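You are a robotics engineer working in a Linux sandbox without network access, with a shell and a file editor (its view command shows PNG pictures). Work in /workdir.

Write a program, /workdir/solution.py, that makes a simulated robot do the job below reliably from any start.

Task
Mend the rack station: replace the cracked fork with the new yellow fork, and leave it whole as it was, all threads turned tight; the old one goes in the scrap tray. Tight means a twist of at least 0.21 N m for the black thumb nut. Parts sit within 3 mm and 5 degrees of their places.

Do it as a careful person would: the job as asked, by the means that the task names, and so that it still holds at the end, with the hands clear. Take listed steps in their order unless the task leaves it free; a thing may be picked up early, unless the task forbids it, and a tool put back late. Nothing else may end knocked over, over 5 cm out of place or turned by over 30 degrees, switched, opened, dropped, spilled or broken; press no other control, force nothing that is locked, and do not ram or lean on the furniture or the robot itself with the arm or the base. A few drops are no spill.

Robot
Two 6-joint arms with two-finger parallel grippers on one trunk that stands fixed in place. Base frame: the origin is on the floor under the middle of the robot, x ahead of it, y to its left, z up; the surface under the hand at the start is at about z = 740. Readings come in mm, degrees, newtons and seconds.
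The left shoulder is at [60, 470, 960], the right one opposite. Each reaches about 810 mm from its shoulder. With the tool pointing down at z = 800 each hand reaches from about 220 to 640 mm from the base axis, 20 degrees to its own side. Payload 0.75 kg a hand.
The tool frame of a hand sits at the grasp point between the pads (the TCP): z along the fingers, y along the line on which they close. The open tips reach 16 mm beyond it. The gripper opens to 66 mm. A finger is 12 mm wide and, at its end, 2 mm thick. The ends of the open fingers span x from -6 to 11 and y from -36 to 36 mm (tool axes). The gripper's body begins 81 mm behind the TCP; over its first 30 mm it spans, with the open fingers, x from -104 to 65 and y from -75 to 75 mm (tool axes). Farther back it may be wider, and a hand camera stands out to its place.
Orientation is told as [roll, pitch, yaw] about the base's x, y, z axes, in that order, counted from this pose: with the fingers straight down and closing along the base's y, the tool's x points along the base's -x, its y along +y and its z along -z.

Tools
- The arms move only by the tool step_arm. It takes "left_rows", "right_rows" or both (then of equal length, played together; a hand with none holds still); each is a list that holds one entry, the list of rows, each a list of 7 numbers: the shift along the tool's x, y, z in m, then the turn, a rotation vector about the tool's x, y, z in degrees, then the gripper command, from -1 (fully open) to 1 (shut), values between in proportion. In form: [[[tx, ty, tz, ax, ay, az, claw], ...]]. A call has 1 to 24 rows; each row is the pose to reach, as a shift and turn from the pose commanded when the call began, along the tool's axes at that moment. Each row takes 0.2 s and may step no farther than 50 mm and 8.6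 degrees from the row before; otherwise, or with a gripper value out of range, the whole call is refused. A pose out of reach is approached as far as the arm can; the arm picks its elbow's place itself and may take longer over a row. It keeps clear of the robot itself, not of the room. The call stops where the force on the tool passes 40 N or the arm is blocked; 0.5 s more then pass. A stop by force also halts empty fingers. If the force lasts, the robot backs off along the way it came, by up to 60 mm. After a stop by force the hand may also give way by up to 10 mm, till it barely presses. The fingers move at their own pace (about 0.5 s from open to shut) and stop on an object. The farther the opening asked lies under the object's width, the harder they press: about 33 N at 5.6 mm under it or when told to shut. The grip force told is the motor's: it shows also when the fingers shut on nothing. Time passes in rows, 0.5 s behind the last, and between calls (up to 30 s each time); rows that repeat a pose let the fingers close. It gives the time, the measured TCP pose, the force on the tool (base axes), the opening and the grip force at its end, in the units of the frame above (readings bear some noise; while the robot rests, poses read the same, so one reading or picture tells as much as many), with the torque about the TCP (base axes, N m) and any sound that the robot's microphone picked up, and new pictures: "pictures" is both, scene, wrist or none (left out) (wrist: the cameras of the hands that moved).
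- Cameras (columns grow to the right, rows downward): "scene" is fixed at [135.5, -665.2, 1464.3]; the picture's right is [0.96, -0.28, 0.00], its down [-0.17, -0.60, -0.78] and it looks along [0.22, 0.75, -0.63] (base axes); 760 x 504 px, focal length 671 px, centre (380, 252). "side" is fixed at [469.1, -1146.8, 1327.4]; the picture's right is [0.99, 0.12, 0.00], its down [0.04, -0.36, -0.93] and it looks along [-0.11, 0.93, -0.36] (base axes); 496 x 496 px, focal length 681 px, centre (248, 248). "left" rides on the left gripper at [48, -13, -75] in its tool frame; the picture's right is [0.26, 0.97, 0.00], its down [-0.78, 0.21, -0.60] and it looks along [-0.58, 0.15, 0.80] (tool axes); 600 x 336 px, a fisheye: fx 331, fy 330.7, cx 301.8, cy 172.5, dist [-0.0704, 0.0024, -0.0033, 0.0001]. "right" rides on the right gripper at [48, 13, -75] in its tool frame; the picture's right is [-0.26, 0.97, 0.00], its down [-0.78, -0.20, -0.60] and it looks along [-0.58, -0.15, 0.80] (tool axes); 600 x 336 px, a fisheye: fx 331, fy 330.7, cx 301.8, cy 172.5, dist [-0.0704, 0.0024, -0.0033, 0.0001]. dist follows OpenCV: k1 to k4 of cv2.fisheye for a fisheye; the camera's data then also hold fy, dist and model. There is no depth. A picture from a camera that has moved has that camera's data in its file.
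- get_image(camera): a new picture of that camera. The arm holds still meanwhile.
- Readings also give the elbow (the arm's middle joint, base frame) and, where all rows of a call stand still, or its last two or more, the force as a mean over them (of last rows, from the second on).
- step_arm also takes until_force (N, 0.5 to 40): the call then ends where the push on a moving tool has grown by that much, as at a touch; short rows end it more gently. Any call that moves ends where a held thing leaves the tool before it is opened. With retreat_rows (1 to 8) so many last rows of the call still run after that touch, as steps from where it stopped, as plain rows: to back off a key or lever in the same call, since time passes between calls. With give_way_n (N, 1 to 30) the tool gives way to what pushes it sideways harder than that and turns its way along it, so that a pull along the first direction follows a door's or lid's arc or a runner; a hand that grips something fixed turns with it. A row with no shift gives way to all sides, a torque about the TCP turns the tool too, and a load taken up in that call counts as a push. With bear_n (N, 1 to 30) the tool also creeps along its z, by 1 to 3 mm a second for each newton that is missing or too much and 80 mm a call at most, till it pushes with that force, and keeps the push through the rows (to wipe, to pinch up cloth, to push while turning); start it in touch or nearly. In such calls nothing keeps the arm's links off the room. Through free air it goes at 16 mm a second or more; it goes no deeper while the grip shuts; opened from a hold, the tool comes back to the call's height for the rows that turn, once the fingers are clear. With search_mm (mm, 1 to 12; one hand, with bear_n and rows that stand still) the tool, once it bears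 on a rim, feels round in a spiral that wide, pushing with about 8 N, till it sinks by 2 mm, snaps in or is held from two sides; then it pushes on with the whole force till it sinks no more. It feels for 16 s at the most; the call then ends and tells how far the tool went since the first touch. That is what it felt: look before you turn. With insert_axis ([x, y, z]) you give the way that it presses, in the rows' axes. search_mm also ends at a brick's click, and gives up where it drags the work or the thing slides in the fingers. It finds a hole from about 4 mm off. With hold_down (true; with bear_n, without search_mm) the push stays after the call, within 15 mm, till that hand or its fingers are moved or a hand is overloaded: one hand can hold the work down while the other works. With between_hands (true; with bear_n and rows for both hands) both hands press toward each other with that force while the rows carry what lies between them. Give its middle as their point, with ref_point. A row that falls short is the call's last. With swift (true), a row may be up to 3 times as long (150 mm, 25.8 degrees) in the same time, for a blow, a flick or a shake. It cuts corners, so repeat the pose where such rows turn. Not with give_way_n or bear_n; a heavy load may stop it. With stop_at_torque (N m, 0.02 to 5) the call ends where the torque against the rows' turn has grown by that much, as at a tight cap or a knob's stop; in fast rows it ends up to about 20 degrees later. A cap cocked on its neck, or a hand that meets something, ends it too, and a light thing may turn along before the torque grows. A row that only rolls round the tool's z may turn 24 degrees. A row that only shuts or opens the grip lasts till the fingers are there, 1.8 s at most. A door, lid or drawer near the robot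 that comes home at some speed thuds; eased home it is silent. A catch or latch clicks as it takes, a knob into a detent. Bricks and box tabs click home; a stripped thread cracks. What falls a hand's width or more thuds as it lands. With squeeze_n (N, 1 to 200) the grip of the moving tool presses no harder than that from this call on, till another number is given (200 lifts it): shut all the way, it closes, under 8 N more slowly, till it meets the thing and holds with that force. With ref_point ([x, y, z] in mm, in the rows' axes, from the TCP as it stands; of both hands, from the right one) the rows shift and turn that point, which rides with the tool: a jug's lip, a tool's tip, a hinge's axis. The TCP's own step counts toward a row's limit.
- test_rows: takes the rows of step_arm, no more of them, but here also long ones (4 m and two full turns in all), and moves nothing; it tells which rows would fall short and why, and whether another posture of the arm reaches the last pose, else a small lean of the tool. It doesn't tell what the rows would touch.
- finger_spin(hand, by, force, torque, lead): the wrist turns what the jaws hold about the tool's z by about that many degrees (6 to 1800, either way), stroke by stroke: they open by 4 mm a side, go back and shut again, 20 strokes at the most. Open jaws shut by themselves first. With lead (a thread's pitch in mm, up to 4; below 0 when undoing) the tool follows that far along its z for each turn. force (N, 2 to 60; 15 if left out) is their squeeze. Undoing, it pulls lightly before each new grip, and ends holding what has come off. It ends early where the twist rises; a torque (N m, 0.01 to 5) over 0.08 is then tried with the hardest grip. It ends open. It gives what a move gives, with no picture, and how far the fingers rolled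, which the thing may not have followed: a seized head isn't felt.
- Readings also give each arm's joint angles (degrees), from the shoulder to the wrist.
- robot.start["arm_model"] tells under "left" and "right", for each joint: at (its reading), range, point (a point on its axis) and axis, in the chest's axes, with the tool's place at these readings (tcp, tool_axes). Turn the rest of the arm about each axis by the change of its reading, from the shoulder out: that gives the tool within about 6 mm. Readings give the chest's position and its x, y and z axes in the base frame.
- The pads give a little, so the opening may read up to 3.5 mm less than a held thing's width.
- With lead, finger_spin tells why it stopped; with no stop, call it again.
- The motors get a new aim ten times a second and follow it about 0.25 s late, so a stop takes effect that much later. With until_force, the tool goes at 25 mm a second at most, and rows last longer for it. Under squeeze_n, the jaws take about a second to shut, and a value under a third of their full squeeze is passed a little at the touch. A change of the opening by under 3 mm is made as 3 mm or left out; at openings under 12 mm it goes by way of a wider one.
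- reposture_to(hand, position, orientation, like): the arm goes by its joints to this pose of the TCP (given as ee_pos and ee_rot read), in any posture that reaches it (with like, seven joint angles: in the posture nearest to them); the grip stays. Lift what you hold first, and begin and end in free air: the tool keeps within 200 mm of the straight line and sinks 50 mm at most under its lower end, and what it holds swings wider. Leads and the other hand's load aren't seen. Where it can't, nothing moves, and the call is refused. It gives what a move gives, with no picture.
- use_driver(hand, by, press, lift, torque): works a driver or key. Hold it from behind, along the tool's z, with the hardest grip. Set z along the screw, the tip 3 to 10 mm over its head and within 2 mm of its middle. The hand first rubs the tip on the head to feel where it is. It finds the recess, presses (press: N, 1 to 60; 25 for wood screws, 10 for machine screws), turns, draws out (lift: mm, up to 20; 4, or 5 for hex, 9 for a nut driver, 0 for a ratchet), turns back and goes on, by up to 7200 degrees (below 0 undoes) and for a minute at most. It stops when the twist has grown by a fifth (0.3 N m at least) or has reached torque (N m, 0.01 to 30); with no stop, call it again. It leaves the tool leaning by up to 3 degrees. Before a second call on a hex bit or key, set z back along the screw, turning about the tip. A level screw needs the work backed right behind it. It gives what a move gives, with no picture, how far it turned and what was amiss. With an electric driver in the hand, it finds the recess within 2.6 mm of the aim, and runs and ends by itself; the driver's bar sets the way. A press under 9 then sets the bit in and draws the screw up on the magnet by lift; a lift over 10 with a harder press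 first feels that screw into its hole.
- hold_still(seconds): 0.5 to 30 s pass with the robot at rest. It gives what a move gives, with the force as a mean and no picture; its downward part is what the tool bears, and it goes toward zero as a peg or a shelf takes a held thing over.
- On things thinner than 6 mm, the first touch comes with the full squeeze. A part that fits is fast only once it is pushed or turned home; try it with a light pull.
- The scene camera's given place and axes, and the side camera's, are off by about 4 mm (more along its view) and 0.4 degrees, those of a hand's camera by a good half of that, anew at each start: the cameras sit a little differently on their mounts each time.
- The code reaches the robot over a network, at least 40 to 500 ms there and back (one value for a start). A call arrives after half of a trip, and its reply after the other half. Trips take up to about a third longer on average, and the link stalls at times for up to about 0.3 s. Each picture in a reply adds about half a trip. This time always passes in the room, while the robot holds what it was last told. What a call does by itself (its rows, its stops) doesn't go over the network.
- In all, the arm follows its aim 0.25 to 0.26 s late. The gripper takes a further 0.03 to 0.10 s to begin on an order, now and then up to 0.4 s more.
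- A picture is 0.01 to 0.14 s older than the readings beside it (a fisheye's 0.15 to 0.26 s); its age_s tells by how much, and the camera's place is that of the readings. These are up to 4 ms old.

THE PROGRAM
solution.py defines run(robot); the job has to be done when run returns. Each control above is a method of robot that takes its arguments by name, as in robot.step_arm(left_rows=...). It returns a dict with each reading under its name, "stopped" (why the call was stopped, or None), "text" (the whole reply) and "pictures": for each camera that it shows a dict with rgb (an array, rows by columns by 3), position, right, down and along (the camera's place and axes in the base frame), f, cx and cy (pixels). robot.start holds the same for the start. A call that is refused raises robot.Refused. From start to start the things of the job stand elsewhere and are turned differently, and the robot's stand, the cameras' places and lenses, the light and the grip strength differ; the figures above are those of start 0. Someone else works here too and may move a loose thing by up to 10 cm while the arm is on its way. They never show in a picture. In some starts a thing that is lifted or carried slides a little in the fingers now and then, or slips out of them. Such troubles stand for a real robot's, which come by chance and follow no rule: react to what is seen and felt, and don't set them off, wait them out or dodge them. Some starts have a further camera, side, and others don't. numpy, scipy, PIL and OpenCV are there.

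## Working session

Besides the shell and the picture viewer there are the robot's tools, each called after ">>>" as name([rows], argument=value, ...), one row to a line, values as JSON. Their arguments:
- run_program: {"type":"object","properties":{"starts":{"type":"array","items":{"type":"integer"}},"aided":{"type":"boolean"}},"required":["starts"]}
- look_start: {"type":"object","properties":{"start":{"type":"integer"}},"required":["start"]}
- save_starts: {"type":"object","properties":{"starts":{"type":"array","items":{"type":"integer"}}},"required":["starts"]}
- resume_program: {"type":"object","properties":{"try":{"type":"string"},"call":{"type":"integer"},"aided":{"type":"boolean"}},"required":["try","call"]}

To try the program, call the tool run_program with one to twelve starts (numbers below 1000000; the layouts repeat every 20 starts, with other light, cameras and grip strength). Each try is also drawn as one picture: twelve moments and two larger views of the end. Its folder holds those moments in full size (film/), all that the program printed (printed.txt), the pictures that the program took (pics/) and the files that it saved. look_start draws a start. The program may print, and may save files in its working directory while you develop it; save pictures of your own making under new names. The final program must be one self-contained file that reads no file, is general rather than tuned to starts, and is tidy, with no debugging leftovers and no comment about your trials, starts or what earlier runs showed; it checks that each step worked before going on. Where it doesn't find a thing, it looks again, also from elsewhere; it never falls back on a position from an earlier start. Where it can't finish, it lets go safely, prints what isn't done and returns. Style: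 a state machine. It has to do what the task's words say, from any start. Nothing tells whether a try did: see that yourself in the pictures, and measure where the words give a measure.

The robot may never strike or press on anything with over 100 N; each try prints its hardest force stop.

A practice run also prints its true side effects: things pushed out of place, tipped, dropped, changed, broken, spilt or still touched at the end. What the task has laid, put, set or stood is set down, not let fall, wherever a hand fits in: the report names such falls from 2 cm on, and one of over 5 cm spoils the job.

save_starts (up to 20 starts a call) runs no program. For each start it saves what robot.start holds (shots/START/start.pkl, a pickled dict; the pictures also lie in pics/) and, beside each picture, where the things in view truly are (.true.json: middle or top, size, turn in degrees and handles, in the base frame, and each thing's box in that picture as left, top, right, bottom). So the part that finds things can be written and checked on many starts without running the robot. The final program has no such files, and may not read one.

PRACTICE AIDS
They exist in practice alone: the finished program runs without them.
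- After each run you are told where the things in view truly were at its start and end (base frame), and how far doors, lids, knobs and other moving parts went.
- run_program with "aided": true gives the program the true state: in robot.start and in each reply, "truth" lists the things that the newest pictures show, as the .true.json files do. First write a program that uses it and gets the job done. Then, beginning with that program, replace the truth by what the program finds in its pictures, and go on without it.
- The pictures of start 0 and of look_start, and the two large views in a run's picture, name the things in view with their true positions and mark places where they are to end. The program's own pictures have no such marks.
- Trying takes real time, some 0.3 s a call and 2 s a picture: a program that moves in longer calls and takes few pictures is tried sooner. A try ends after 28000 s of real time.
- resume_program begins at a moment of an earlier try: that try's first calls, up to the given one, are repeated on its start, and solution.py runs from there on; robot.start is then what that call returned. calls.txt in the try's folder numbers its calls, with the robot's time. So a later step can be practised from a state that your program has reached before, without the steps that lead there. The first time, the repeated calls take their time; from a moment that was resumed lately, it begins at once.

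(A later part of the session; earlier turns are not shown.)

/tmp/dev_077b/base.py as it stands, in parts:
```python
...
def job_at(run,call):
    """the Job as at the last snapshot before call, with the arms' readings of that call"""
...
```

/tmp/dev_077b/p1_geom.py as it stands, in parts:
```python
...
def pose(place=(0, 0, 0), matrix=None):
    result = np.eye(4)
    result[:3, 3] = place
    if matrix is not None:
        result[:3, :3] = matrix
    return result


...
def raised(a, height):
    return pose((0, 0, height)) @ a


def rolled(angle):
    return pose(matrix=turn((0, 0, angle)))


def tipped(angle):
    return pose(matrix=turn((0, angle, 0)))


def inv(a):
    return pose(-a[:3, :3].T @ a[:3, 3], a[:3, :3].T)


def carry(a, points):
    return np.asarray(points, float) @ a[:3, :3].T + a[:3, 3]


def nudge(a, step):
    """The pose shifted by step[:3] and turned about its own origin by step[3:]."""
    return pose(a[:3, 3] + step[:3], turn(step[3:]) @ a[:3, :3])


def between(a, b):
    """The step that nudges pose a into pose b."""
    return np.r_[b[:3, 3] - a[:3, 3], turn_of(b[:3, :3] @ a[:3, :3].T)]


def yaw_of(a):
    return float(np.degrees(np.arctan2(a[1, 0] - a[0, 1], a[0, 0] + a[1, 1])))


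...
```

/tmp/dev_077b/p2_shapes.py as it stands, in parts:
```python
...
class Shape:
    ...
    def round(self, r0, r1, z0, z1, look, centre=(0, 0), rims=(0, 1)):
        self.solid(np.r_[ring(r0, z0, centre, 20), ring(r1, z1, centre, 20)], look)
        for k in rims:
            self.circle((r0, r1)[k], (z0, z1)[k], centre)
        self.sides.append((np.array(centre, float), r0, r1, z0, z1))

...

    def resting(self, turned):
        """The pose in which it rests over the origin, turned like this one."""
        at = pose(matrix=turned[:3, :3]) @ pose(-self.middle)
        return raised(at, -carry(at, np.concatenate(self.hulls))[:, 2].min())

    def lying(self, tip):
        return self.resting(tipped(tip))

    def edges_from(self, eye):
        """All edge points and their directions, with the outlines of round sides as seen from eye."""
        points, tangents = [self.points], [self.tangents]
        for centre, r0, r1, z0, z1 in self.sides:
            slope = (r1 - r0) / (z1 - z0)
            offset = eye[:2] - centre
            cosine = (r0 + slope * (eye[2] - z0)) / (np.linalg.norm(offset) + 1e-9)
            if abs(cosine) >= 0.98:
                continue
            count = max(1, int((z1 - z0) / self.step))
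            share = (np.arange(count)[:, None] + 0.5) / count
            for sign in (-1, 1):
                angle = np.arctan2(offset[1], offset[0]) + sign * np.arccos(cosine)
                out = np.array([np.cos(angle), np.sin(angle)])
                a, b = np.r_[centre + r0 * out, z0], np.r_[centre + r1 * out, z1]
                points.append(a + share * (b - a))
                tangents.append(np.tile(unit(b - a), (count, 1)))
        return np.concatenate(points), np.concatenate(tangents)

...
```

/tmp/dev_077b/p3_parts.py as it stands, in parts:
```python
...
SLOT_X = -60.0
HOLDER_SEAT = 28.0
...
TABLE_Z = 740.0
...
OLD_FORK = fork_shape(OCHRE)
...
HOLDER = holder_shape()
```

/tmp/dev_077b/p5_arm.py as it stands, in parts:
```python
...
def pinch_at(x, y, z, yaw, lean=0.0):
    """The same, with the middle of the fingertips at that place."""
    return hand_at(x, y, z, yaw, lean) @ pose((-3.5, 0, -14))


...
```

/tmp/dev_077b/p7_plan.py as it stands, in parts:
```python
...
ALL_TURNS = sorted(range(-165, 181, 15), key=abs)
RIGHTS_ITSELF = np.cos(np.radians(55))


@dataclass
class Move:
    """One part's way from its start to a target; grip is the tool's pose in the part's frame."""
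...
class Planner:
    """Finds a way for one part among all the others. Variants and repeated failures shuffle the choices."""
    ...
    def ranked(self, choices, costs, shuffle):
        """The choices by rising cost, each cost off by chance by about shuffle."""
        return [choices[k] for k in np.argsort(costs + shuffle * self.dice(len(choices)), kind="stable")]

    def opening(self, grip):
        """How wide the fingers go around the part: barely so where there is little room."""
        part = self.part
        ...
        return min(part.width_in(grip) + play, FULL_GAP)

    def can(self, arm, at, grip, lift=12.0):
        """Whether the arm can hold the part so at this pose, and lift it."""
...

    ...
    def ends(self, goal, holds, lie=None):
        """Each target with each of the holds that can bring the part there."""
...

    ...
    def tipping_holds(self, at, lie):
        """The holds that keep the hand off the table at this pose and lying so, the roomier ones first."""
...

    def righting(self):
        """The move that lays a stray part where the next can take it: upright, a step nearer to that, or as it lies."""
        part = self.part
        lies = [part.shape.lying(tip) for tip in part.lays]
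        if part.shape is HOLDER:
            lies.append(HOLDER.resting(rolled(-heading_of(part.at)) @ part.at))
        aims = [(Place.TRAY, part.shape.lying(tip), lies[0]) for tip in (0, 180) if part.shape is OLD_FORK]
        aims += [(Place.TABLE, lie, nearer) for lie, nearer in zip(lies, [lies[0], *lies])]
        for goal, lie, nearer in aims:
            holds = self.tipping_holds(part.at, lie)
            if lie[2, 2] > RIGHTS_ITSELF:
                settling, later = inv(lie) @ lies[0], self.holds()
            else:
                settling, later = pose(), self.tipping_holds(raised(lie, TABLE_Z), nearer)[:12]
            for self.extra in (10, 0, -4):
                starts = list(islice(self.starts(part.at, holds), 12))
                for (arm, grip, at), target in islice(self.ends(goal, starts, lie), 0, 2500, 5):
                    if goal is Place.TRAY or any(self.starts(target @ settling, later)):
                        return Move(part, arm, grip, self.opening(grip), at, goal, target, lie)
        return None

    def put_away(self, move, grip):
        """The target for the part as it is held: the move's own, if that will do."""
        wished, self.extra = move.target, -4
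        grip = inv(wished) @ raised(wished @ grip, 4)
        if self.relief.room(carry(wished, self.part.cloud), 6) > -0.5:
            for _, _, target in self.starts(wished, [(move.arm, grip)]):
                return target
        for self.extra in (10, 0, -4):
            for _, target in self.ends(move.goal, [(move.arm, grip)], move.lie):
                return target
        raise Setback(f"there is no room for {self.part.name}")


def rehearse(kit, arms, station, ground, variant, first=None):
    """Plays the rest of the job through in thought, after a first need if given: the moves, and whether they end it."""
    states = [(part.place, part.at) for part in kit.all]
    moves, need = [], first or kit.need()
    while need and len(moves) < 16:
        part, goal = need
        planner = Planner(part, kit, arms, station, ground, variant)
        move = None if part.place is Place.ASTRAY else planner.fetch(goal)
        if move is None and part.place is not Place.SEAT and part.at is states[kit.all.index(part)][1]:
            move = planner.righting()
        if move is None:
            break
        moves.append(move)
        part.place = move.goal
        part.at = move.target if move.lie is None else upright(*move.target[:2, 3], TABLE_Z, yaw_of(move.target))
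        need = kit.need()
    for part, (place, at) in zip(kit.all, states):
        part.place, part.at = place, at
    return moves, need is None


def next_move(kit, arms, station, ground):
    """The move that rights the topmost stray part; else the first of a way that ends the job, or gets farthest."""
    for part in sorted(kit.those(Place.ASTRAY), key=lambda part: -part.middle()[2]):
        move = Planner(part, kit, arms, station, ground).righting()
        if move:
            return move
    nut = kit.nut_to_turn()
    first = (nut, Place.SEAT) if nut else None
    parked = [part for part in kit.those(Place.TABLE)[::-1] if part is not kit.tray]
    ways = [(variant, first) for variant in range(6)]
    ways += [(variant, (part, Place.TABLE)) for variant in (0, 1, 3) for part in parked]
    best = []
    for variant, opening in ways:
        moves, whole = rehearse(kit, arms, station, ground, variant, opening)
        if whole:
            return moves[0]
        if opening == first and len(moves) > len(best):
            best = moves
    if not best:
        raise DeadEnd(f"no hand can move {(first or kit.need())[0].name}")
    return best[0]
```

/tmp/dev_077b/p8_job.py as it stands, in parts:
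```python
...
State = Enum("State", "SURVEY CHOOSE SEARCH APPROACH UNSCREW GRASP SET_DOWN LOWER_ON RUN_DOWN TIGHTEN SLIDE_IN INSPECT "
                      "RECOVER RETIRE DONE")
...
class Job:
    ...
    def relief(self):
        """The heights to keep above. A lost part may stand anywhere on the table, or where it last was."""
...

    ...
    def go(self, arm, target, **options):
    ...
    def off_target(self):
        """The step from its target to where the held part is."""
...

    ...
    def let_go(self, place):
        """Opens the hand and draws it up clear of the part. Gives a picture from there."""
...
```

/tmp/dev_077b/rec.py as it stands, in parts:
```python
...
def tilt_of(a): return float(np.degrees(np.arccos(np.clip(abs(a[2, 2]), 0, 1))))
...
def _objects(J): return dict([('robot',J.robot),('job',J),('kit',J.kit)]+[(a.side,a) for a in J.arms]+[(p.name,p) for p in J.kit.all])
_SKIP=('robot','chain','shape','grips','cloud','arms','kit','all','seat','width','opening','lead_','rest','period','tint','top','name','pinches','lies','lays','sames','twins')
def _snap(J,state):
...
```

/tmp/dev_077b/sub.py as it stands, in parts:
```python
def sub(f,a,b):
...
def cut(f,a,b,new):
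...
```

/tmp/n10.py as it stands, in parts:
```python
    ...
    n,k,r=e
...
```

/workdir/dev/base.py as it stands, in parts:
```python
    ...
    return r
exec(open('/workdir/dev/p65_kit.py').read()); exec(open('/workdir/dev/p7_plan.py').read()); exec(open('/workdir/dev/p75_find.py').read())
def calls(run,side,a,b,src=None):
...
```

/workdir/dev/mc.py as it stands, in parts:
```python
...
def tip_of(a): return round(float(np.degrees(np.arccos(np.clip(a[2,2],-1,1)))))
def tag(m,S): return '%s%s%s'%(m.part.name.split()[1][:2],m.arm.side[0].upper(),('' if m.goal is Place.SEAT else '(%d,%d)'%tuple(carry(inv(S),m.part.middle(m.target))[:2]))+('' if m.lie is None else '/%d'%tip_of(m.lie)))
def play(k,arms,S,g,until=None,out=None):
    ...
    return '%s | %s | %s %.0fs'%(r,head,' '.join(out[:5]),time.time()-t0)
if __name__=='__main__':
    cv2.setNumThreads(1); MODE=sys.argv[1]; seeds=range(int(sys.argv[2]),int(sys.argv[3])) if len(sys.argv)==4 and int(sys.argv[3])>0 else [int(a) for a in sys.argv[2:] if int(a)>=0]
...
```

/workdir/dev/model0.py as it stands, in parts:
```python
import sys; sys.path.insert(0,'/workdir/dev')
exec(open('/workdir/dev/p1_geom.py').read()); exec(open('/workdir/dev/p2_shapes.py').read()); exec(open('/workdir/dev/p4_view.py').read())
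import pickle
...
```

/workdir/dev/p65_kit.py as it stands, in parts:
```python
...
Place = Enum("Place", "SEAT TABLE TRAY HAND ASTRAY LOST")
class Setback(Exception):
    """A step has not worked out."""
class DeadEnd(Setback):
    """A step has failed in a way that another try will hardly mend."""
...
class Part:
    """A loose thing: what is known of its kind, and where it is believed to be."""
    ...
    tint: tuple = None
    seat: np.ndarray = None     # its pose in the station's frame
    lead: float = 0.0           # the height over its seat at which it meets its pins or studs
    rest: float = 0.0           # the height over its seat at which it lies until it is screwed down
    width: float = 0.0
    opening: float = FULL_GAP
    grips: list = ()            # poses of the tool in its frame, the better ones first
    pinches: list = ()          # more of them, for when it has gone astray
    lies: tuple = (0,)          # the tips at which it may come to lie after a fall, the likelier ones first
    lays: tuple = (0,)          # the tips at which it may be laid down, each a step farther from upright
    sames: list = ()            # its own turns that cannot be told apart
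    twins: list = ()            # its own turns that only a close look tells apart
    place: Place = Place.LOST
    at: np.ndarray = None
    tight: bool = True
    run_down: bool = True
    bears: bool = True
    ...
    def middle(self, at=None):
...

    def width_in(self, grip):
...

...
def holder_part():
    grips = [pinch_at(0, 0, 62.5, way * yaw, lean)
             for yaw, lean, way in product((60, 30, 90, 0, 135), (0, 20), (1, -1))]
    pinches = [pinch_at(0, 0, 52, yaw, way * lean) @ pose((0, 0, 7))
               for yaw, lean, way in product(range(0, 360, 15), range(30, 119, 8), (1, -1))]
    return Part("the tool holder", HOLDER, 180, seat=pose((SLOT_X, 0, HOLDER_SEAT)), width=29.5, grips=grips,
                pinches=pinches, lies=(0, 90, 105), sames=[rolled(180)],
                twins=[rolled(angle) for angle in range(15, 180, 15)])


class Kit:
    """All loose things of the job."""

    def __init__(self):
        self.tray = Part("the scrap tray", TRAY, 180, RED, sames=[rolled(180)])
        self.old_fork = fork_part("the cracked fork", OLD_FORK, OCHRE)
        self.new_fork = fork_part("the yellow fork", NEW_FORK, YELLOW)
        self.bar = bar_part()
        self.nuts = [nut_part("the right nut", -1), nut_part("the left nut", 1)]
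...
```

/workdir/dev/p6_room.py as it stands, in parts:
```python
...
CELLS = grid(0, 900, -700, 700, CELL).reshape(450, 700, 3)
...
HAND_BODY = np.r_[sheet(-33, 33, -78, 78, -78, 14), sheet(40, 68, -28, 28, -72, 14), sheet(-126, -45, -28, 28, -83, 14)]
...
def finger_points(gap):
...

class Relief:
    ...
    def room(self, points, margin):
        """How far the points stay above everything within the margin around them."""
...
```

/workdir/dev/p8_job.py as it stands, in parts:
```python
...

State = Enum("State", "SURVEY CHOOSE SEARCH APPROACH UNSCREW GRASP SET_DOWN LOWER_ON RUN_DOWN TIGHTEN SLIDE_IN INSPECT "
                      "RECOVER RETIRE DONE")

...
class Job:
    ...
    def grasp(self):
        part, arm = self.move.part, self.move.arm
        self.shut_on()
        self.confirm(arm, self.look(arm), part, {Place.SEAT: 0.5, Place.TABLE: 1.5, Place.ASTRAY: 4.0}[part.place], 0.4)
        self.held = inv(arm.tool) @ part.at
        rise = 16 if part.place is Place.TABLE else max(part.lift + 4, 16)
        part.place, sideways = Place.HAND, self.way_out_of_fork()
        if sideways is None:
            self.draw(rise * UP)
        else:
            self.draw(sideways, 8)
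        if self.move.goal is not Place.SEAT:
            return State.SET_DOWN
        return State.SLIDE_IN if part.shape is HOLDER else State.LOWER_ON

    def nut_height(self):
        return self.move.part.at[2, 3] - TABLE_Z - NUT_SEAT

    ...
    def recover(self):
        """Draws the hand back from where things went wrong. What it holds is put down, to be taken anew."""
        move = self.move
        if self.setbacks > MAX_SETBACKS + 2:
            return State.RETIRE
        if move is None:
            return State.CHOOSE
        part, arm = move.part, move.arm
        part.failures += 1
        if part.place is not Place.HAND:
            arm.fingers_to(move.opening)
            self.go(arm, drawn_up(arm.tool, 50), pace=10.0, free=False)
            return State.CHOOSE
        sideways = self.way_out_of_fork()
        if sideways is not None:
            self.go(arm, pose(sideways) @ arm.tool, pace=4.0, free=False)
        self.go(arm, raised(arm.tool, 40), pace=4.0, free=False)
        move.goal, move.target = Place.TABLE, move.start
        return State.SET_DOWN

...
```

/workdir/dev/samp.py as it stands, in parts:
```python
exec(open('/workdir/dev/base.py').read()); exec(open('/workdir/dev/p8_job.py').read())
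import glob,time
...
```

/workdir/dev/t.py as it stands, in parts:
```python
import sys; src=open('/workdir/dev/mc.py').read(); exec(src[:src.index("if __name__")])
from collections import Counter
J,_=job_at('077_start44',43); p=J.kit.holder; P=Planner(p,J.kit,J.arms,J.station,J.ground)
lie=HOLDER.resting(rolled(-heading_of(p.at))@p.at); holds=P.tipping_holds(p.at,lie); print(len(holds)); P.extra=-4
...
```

```bash
cd /workdir; python /tmp/n10.py 079_start48 63 124 | cut -c1-150 | awk 'NR<16 || NR%3==0 || NR>50'
```

```text
64 r 11 [-167. -246.  111.] z [-33.  -5. -94.] x [-93. -15.  33.] gap 65.5 F [0. 1. 1.]   218.7
65 r 2 [-168. -247.  111.] z [-33.  -6. -94.] x [-93. -15.  34.] gap 52.6 F [ 0. -0.  1.]   220.1
66 {'camera': 'right'} [('empty too', [-184, -253, 21], 100, 90), ('scrap tra', [-15, -202, 12], -90, 0)]
67 r 8 [-166. -246.   67.] z [-33.  -5. -94.] x [-93. -17.  33.] gap 52.6 F [1. 0. 1.]   222.6
68 {'camera': 'right'} [('empty too', [-184, -253, 21], 100, 90), ('scrap tra', [-15, -202, 12], -90, 0)]
69 r 8 [-166. -246.   26.] z [-33.  -6. -94.] x [-93. -16.  34.] gap 52.6 F [ 0. -1.  1.]   225.2
70 {'camera': 'right'} [('empty too', [-184, -253, 21], 100, 90), ('scrap tra', [-15, -202, 12], -90, 0)]
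71 r 15 [-168. -248.   26.] z [-34.  -6. -94.] x [-93. -15.  34.] gap 52.6 F [-1. -1.  2.]   229.3
72 r 2 [-167. -248.   26.] z [-34.  -6. -94.] x [-93. -15.  34.] gap 46.4 F [-1. -2.  5.]   230.4
73 {'camera': 'right'} [('empty too', [-184, -253, 21], 100, 90), ('scrap tra', [-15, -202, 12], -90, 0)]
74 r 7 [-166. -246.   42.] z [-33.  -5. -94.] x [-93. -16.  33.] gap 46.4 F [ 1.  1. -9.]   233.0
75 {'camera': 'right'} [('empty too', [-182, -252, 35], 100, 100), ('scrap tra', [-15, -202, 12], -90, 0)]
76 r 13 [-167. -247.  155.] z [-32.  -5. -95.] x [-93. -16.  32.] gap 46.4 F [ 0. -1. -7.]   238.5
77 r 5 [-166. -236.  153.] z [-33.  -4. -94.] x [-93. -13.  33.] gap 46.4 F [-2. -2. -6.]   240.1
78 r 5 [-164. -223.  155.] z [-32.  -3. -95.] x [-94. -10.  32.] gap 46.4 F [-2. -2. -4.]   241.7
81 r 5 [-161. -188.  156.] z [-30.   0. -95.] x [-95.  -1.  30.] gap 46.4 F [-1. -1. -5.]   246.5
84 r 5 [-159. -152.  159.] z [-29.   5. -95.] x [-95.   9.  30.] gap 46.4 F [-2. -2. -4.]   251.2
87 r 5 [-155. -118.  161.] z [-28.   9. -96.] x [-94.  18.  29.] gap 46.4 F [-2. -1. -4.]   255.6
90 r 4 [-153.  -82.  160.] z [-26.  12. -96.] x [-92.  27.  28.] gap 46.4 F [-1. -3. -6.]   260.1
93 r 4 [-150.  -46.  160.] z [-26.  16. -95.] x [-88.  36.  30.] gap 46.4 F [-1. -2. -4.]   264.7
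96 r 5 [-147.  -12.  157.] z [-25.  20. -95.] x [-84.  44.  31.] gap 46.4 F [-2. -3. -5.]   269.2
99 r 5 [-145.   24.  156.] z [-24.  23. -94.] x [-79.  52.  33.] gap 46.4 F [-2. -3. -5.]   273.9
102 r 5 [-142.   59.  152.] z [-23.  27. -93.] x [-73.  58.  35.] gap 46.4 F [-2. -4. -5.]   278.7
105 r 4 [-139.   93.  111.] z [-22.  31. -92.] x [-66.  65.  38.] gap 46.4 F [-2. -3. -5.]   283.6
108 r 4 [-137.  129.  111.] z [-22.  35. -91.] x [-59.  70.  41.] gap 46.4 F [-2. -4. -4.]   288.1
111 r 5 [-133.  166.  111.] z [-22.  39. -90.] x [-50.  74.  44.] gap 46.4 F [-2. -4. -4.]   293.1
114 r 4 [-132.  200.   79.] z [-21.  42. -88.] x [-42.  78.  47.] gap 46.4 F [-2. -5. -4.]   297.6
115 r 7 [-127.  212.   43.] z [-20.  44. -88.] x [-39.  78.  48.] gap 46.4 F [-3. -5. -3.]   299.6
116 r 5 [-129.  223.   41.] z [-21.  45. -87.] x [-36.  79.  49.] gap 46.4 F [-2. -5. -4.]   301.3
117 {'camera': 'right'} [('empty too', [-135, 234, 31], 25, 114), ('scrap tra', [-15, -202, 12], -90, 0)]
118 r 7 [-124.  225.   37.] z [-33.  74. -59.] x [-26.  53.  81.] gap 46.4 F [ 2.  3. -6.]   304.6
119 {'camera': 'right'} [('empty too', [-131, 237, 34], 25, 90), ('scrap tra', [-15, -202, 12], -90, 0)]
120 r 8 [-126.  223.   29.] z [-34.  74. -59.] x [-25.  53.  81.] gap 46.4 F [-1. -2.  1.]   308.8
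121 r 11 [-124.  226.   30.] z [-33.  75. -58.] x [-25.  52.  82.] gap 46.4 F [-6. -8.  7.]   311.6
122 r 15 [-122.  228.   31.] z [-33.  75. -57.] x [-24.  52.  82.] gap 46.4 F [ -3. -10.  12.]   315.2
123 r 13 [-124.  227.   65.] z [-34.  74. -58.] x [-23.  53.  82.] gap 46.4 F [ 3.  5. -8.]   318.4
124 {'camera': 'right'} [('empty too', [-131, 239, 63], 25, 89), ('scrap tra', [-15, -202, 12], -90, 0)]
```

```bash
cd /workdir; python - <<'E'
exec(open('/workdir/dev/sub.py').read())
cut('p2_shapes.py','    def resting(self, turned):','    def edges_from','''    def lying(self, tip):
        """The pose in which it rests over the origin, tipped so far."""
        at = tipped(tip) @ pose(-self.middle)
        return raised(at, -carry(at, np.concatenate(self.hulls))[:, 2].min())

''')
sub('p1_geom.py','''def yaw_of(a):''','''def on_the_way(a, b, count):
    """So many evenly spaced poses after a, up to b."""
    return [nudge(a, between(a, b) * (k + 1) / count) for k in range(count)]


def yaw_of(a):''')
sub('p65_kit.py','''    lies: tuple = (0,)  ''','''    drags: list = ()            # and those by which it may be dragged as it lies
    lies: tuple = (0,)  ''')
cut('p65_kit.py','''               for yaw, lean, way in product(range(0, 360, 15), range(30, 119, 8), (1, -1))]''','''class Kit:''','''               for yaw, lean, way in product(range(0, 360, 15), range(30, 79, 8), (1, -1))]
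    drags = [pinch_at(0, 0, 68, yaw, way * lean) @ pose((0, 0, 6))
             for lean, yaw, way in product((90, 76, 104, 62, 118), range(0, 360, 15), (1, -1))]
    return Part("the tool holder", HOLDER, 180, seat=pose((SLOT_X, 0, HOLDER_SEAT)), width=29.5, grips=grips,
                pinches=pinches, drags=drags, lies=(0, 90, 105), sames=[rolled(180)],
                twins=[rolled(angle) for angle in range(15, 180, 15)])


''')
cut('p7_plan.py','''    def righting(self):''','''    def put_away(''','''    def righting(self, stray):
        """The move that lays the part, astray at this pose, where the next can take it: upright, or nearer to that."""
        part = self.part
        lies = [part.shape.lying(tip) for tip in part.lays]
        aims = [(Place.TRAY, part.shape.lying(tip), lies[0]) for tip in (0, 180) if part.shape is OLD_FORK]
        aims += [(Place.TABLE, lie, nearer) for lie, nearer in zip(lies, [lies[0], *lies])]
        for goal, lie, nearer in aims:
            holds = self.tipping_holds(stray, lie)
            if lie[2, 2] > RIGHTS_ITSELF:
                settling, later = inv(lie) @ lies[0], self.holds()
            else:
                settling, later = pose(), self.tipping_holds(raised(lie, TABLE_Z), nearer)[:12]
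            for self.extra in (10, 0, -4):
                starts = list(islice(self.starts(stray, holds), 12))
                for (arm, grip, at), target in islice(self.ends(goal, starts, lie), 0, 2500, 5):
                    if goal is Place.TRAY or any(self.starts(target @ settling, later)):
                        return Move(part, arm, grip, self.opening(grip), at, goal, target, lie)
        return None

    def dragging(self):
        """The shortest drag over the table that leaves the stray part where a hand can right it."""
        part, middle, self.extra = self.part, pose(self.part.middle()), -4
        steep = sorted(part.drags, key=lambda grip: round((part.at @ grip)[2, 2], 1))
        starts = list(islice(self.starts(part.at, [(arm, grip) for grip in steep for arm in self.arms]), 10))
        later = self.tipping_holds(part.at, part.shape.lying(0))

        def has_room(at, margin):
            return self.relief.room(carry(at, part.cloud), margin) > -4

        for step in self.ranked(DRAGS, np.linalg.norm(DRAGS, axis=1), 15 * self.unease) if starts else ():
            target, self.extra = nudge(middle, step) @ inv(middle) @ part.at, -4
            way = on_the_way(part.at, target, DRAG_STEPS)
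            if has_room(target, 20) and all(has_room(at, 0) for at in way[1:]):
                holds = (hold for hold in starts if all(self.can(hold[0], at, hold[1]) for at in way[::-1]))
                if len(list(islice(self.starts(target, later), 3))) == 3:
                    for arm, grip, _ in islice(holds, 1):
                        move = Move(part, arm, grip, self.opening(grip), part.at, Place.ASTRAY, target)
                        if self.righting(target):
                            return move
        return None

''')
sub('p7_plan.py','''RIGHTS_ITSELF = np.cos(np.radians(55))
''','''RIGHTS_ITSELF = np.cos(np.radians(55))
DRAGS = np.array([(x, y, 0, 0, 0, yaw)
                  for x, y, yaw in product(range(-80, 81, 20), range(-210, 211, 30), range(-140, 141, 20))], float)
DRAG_STEPS = 10
''')
sub('p7_plan.py','move = planner.righting()','move = planner.righting(part.at)')
sub('p7_plan.py','''        move = Planner(part, kit, arms, station, ground).righting()
''','''        planner = Planner(part, kit, arms, station, ground)
        move = planner.righting(part.at) or planner.dragging()
''')
sub('p7_plan.py','raise Setback(f"there is no room','raise DeadEnd(f"there is no room')
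sub('p8_job.py','''State = Enum("State", "SURVEY CHOOSE SEARCH APPROACH UNSCREW GRASP SET_DOWN LOWER_ON RUN_DOWN TIGHTEN SLIDE_IN INSPECT "
                      "RECOVER RETIRE DONE")''','''State = Enum("State", "SURVEY CHOOSE SEARCH APPROACH UNSCREW GRASP DRAG SET_DOWN LOWER_ON RUN_DOWN TIGHTEN SLIDE_IN "
                      "INSPECT RECOVER RETIRE DONE")''')
sub('p8_job.py','''        self.held = inv(arm.tool) @ part.at
        rise = 16''','''        self.held = inv(arm.tool) @ part.at
        if self.move.goal is Place.ASTRAY:
            return State.DRAG
        rise = 16''')
sub('p8_job.py','''    def nut_height(self):''','''    def drag(self):
        """Drags a stray part over the table to where there is room to right it, and leaves it to be found there."""
        part, arm = self.move.part, self.move.arm
        for at in on_the_way(part.at, self.move.target, DRAG_STEPS):
            part.place, part.at = Place.LOST, at
            self.go(arm, raised(at, 2) @ inv(self.held), pace=3.0, free=False)
        self.setbacks += 1
        self.let_go(Place.LOST)
        return State.CHOOSE

    def nut_height(self):''')
sub('p8_job.py','''        self.go(arm, raised(arm.tool, 40), pace=4.0, free=False)
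        move.goal''','''        self.go(arm, raised(arm.tool, np.clip(45 - self.off_target()[2], 0, 40)), pace=4.0, free=False)
        move.goal''')
sub('rec.py',"'pinches','lies'","'pinches','drags','lies'")
sub('mc.py',"('' if m.lie is None else '/%d'%tip_of(m.lie)))","('' if m.lie is None else '/%d'%tip_of(m.lie))+(' drag%s'%np.r_[m.part.middle(m.target)-m.part.middle(m.start),between(m.start,m.target)[5]][[0,1,3]].round() if m.goal is Place.ASTRAY else ''))")
E
cat > /tmp/n9.py <<'E'
import sys; src=open('/workdir/dev/mc.py').read(); exec(src[:src.index("if __name__")])
cv2.setNumThreads(1)
h=Kit().holder; print({h.width_in(g) for g in h.grips},{h.width_in(g) for g in h.pinches},{h.width_in(g) for g in h.drags})
def one(c):
    run,call=c
    J,_=job_at(run,call); k=J.kit; out=[]; t0=time.time(); J.ground[CELLS[...,0]<189]=855; k.holder.failures=1
    m=next_move(k,J.arms,J.station,J.ground); t=m.start@m.grip; b=carry(t,HAND_BODY); s='%s open %.0f %s lean %.0f body %s fing %.0f'%(m.part.name,m.opening,t[:3,3].round(),tilt_of(t),b[b[:,0].argmin()].round(),carry(t,finger_points(m.opening))[:,0].min())
    t1=time.time()-t0
    try: play(k,J.arms,J.station,J.ground,out=out); r='ok'
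    except DeadEnd as e: r='DEAD '+str(e)
    return run,call,s,r,' '.join(out[:3]),'%.0fs'%t1
for r in Pool(2).imap(one,(('077_start44',43),('078_start44',147),('078_start44',245),('078_start44',269),('079_start44',55),('079_start49',62),('079_start48',63),('079_start41',48))): print(r)
E
timeout 570 python /tmp/n9.py
```

```text
{29.5} {44.5} {29.5}
('077_start44', 43, 'the tool holder open 38 [ 224. -118.  766.] lean 28 body [ 182. -141.  871.] fing 196', 'ok', 'toR(-139,-317) drag[  40. -210.   60.] toR(-150,-284)/0 riR(-90,-89)', '2s')
('078_start44', 147, 'the tool holder open 38 [ 232. -119.  770.] lean 34 body [ 183. -151.  869.] fing 203', 'ok', 'toR(-150,-75) drag[20. 30. 40.] toR(-150,-104)/0 leL(30,149)', '0s')
('078_start44', 245, 'the tool holder open 38 [ 218. -122.  771.] lean 35 body [ 194. -123.  883.] fing 192', 'ok', 'toR(-143,-285) drag[  40. -180.   60.] toR(-150,-284)/0 leL(30,149)', '2s')
('078_start44', 269, 'the tool holder open 38 [ 227. -185.  768.] lean 30 body [ 187. -201.  875.] fing 199', 'ok', 'toR(-156,-173) drag[20. -0. 40.] toR(-165,-179)/0 leL(30,149)', '0s')
('079_start44', 55, 'the right nut open 44 [400. -55. 861.] lean 0 body [319. -31. 939.] fing 341', 'DEAD no hand can move the tool holder', 'riR(-119,75) leL(30,149) clL(-134,150)', '11s')
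('079_start49', 62, 'the right nut open 44 [405. -54. 861.] lean 0 body [332. -50. 933.] fing 362', 'DEAD no hand can move the tool holder', 'riR(-120,74) leL(-1,224) clL(-136,193)', '9s')
('079_start48', 63, 'the right nut open 44 [ 406. -155.  861.] lean 0 body [ 323. -174.  939.] fing 347', 'DEAD no hand can move the tool holder', 'riR(-89,-90) leR(-120,44) clL(0,254)', '26s')
('079_start41', 48, 'the tool holder open 38 [ 254. -117.  769.] lean 15 body [ 192. -131.  865.] fing 214', 'ok', 'toR(-199,-93) drag[-0.  0. 20.] toR(-165,-149)/0 riR(-150,-254)', '0s')
```

```bash
cd /workdir && ls dev && wc -l dev/p*.py && cat dev/mk.sh dev/r.sh dev/opts.py
```

```text
ba0.py
bak
base.py
base0.py
cal1.pkl
calfinger.py
calfork.py
calh2.py
calh3.py
calholder.py
calstation.py
clear.py
dr.sh
dry.py
endprobe.py
ends.py
ev.sh
evalfind.py
evalset.py
fin.py
final_052.py
final_058.py
final_073.py
hev.py
hev2.py
hev3.py
hset.py
ims.py
kin0.py
leaf.py
leafev.py
lint.py
lyset.pkl
lyset.py
mc.py
mc2.py
mk.sh
mkset.py
mkworlds.py
model0.py
mont.py
ny.py
o.sh
old
opts.py
ov.py
p1_geom.py
p2_shapes.py
p3_parts.py
p4_view.py
p5_arm.py
p65_kit.py
p6_room.py
p75_find.py
p7_plan.py
p8_job.py
parmodel.py
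pics.py
pm.py
r.sh
rec.py
rim.py
samp.py
samples.pkl
sev.pkl
sev.py
sev2.py
sev3.py
sev4.py
sev5.py
slips.py
slst.py
sub.py
survev.py
sv.py
t.py
tq.py
tr.py
vis0.py
worlds3.pkl
x1.py
x2.py
xdrop.py
xdrop1.py
xh.py
xh2.py
xp.py
xr.py
xt.py
   108 dev/p1_geom.py
   139 dev/p2_shapes.py
   150 dev/p3_parts.py
   289 dev/p4_view.py
   306 dev/p5_arm.py
   167 dev/p65_kit.py
   117 dev/p6_room.py
   167 dev/p75_find.py
   264 dev/p7_plan.py
   701 dev/p8_job.py
    75 dev/parmodel.py
     6 dev/pics.py
    16 dev/pm.py
  2505 total
cd /workdir/dev; cat p1_geom.py p2_shapes.py p3_parts.py p4_view.py p5_arm.py p6_room.py p65_kit.py p7_plan.py p75_find.py p8_job.py "$@" > ../solution.py
# sh dev/r.sh [RUN CALL] [LOUD states]
if [ -n "$2" ]; then R="('$1',$2)"; else R=None; fi
echo "RESUME=$R; VERB=False; LOUD='$3'.split(',')" > /workdir/dev/opts.py; sh /workdir/dev/mk.sh rec.py
RESUME=None; VERB=False; LOUD=''.split(',')
# drop hook: opens the fingers for a moment after some way travelled with a load
DROP=dict(left=None,move=None,done=0,rng=None)
def arm_drop(J,chance=1.0,span=(15,260),most=99,only=None):
    rng=np.random.default_rng(int(abs(REC.start['left_ee_pos'][0]*1000+REC.start['right_ft_force'][0]*10))+SEED)
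    @_patch(Arm,'send')
    def _(old,arm,aims,**k):
        m=J.move
        if not(m and m.arm is arm and m.part.place is Place.HAND): return old(arm,aims,**k)
        if DROP['move'] is not m:
            DROP['move']=m; ok=DROP['done']<most and rng.random()<chance and (only is None or _nm(J,m.part.shape) in only)
            DROP['left']=rng.uniform(*span) if ok else None
        if DROP['left'] is None: return old(arm,aims,**k)
        way=np.cumsum([np.linalg.norm(a[:3,3]-b[:3,3]) for a,b in zip([arm.aim]+aims,aims)]); i=int(np.searchsorted(way,DROP['left'])); DROP['left']-=way[-1]
        if i>=len(aims): return old(arm,aims,**k)
        i=min(i,17); DROP['left']=None; DROP['done']+=1; aims=aims[:i+3]; aims=aims+[aims[-1]]*(i+7-len(aims)); rows=[]
        say('  DROP',m.part.name,'at',(inv(J.station)@arm.tool@inv(arm.aim)@aims[i]@J.held)[:3,3].astype(int))
        for j,aim in enumerate(aims):
            st=inv(arm.aim)@aim; rows.append([*map(float,st[:3,3]/1000),*map(float,turn_of(st)),1-2*min(arm.gap+14,66)/66 if i<=j<i+4 else float(arm.claw)])
        r=REC.step_arm(**{arm.side+'_rows':[rows]}); arm.absorb(r)
        if not r['stopped']:
            r=REC.step_arm(**{arm.side+'_rows':[[[0,0,0,0,0,0,float(arm.claw)]]*2]}); arm.absorb(r); arm.read=aims[-1]
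        arm.aim=arm.read
        return r
SEED=11
def EXP(J):
    arm_drop(J,chance=1,span=(75,270),most=1,only=('holder',))
    @_patch(Job,'approach')
    def _(old,J):
        h=J.kit.holder
        if DROP['done'] and h.place is Place.TABLE and J.move.part is not h: return State.RETIRE
        return old(J)
    J.run()
```

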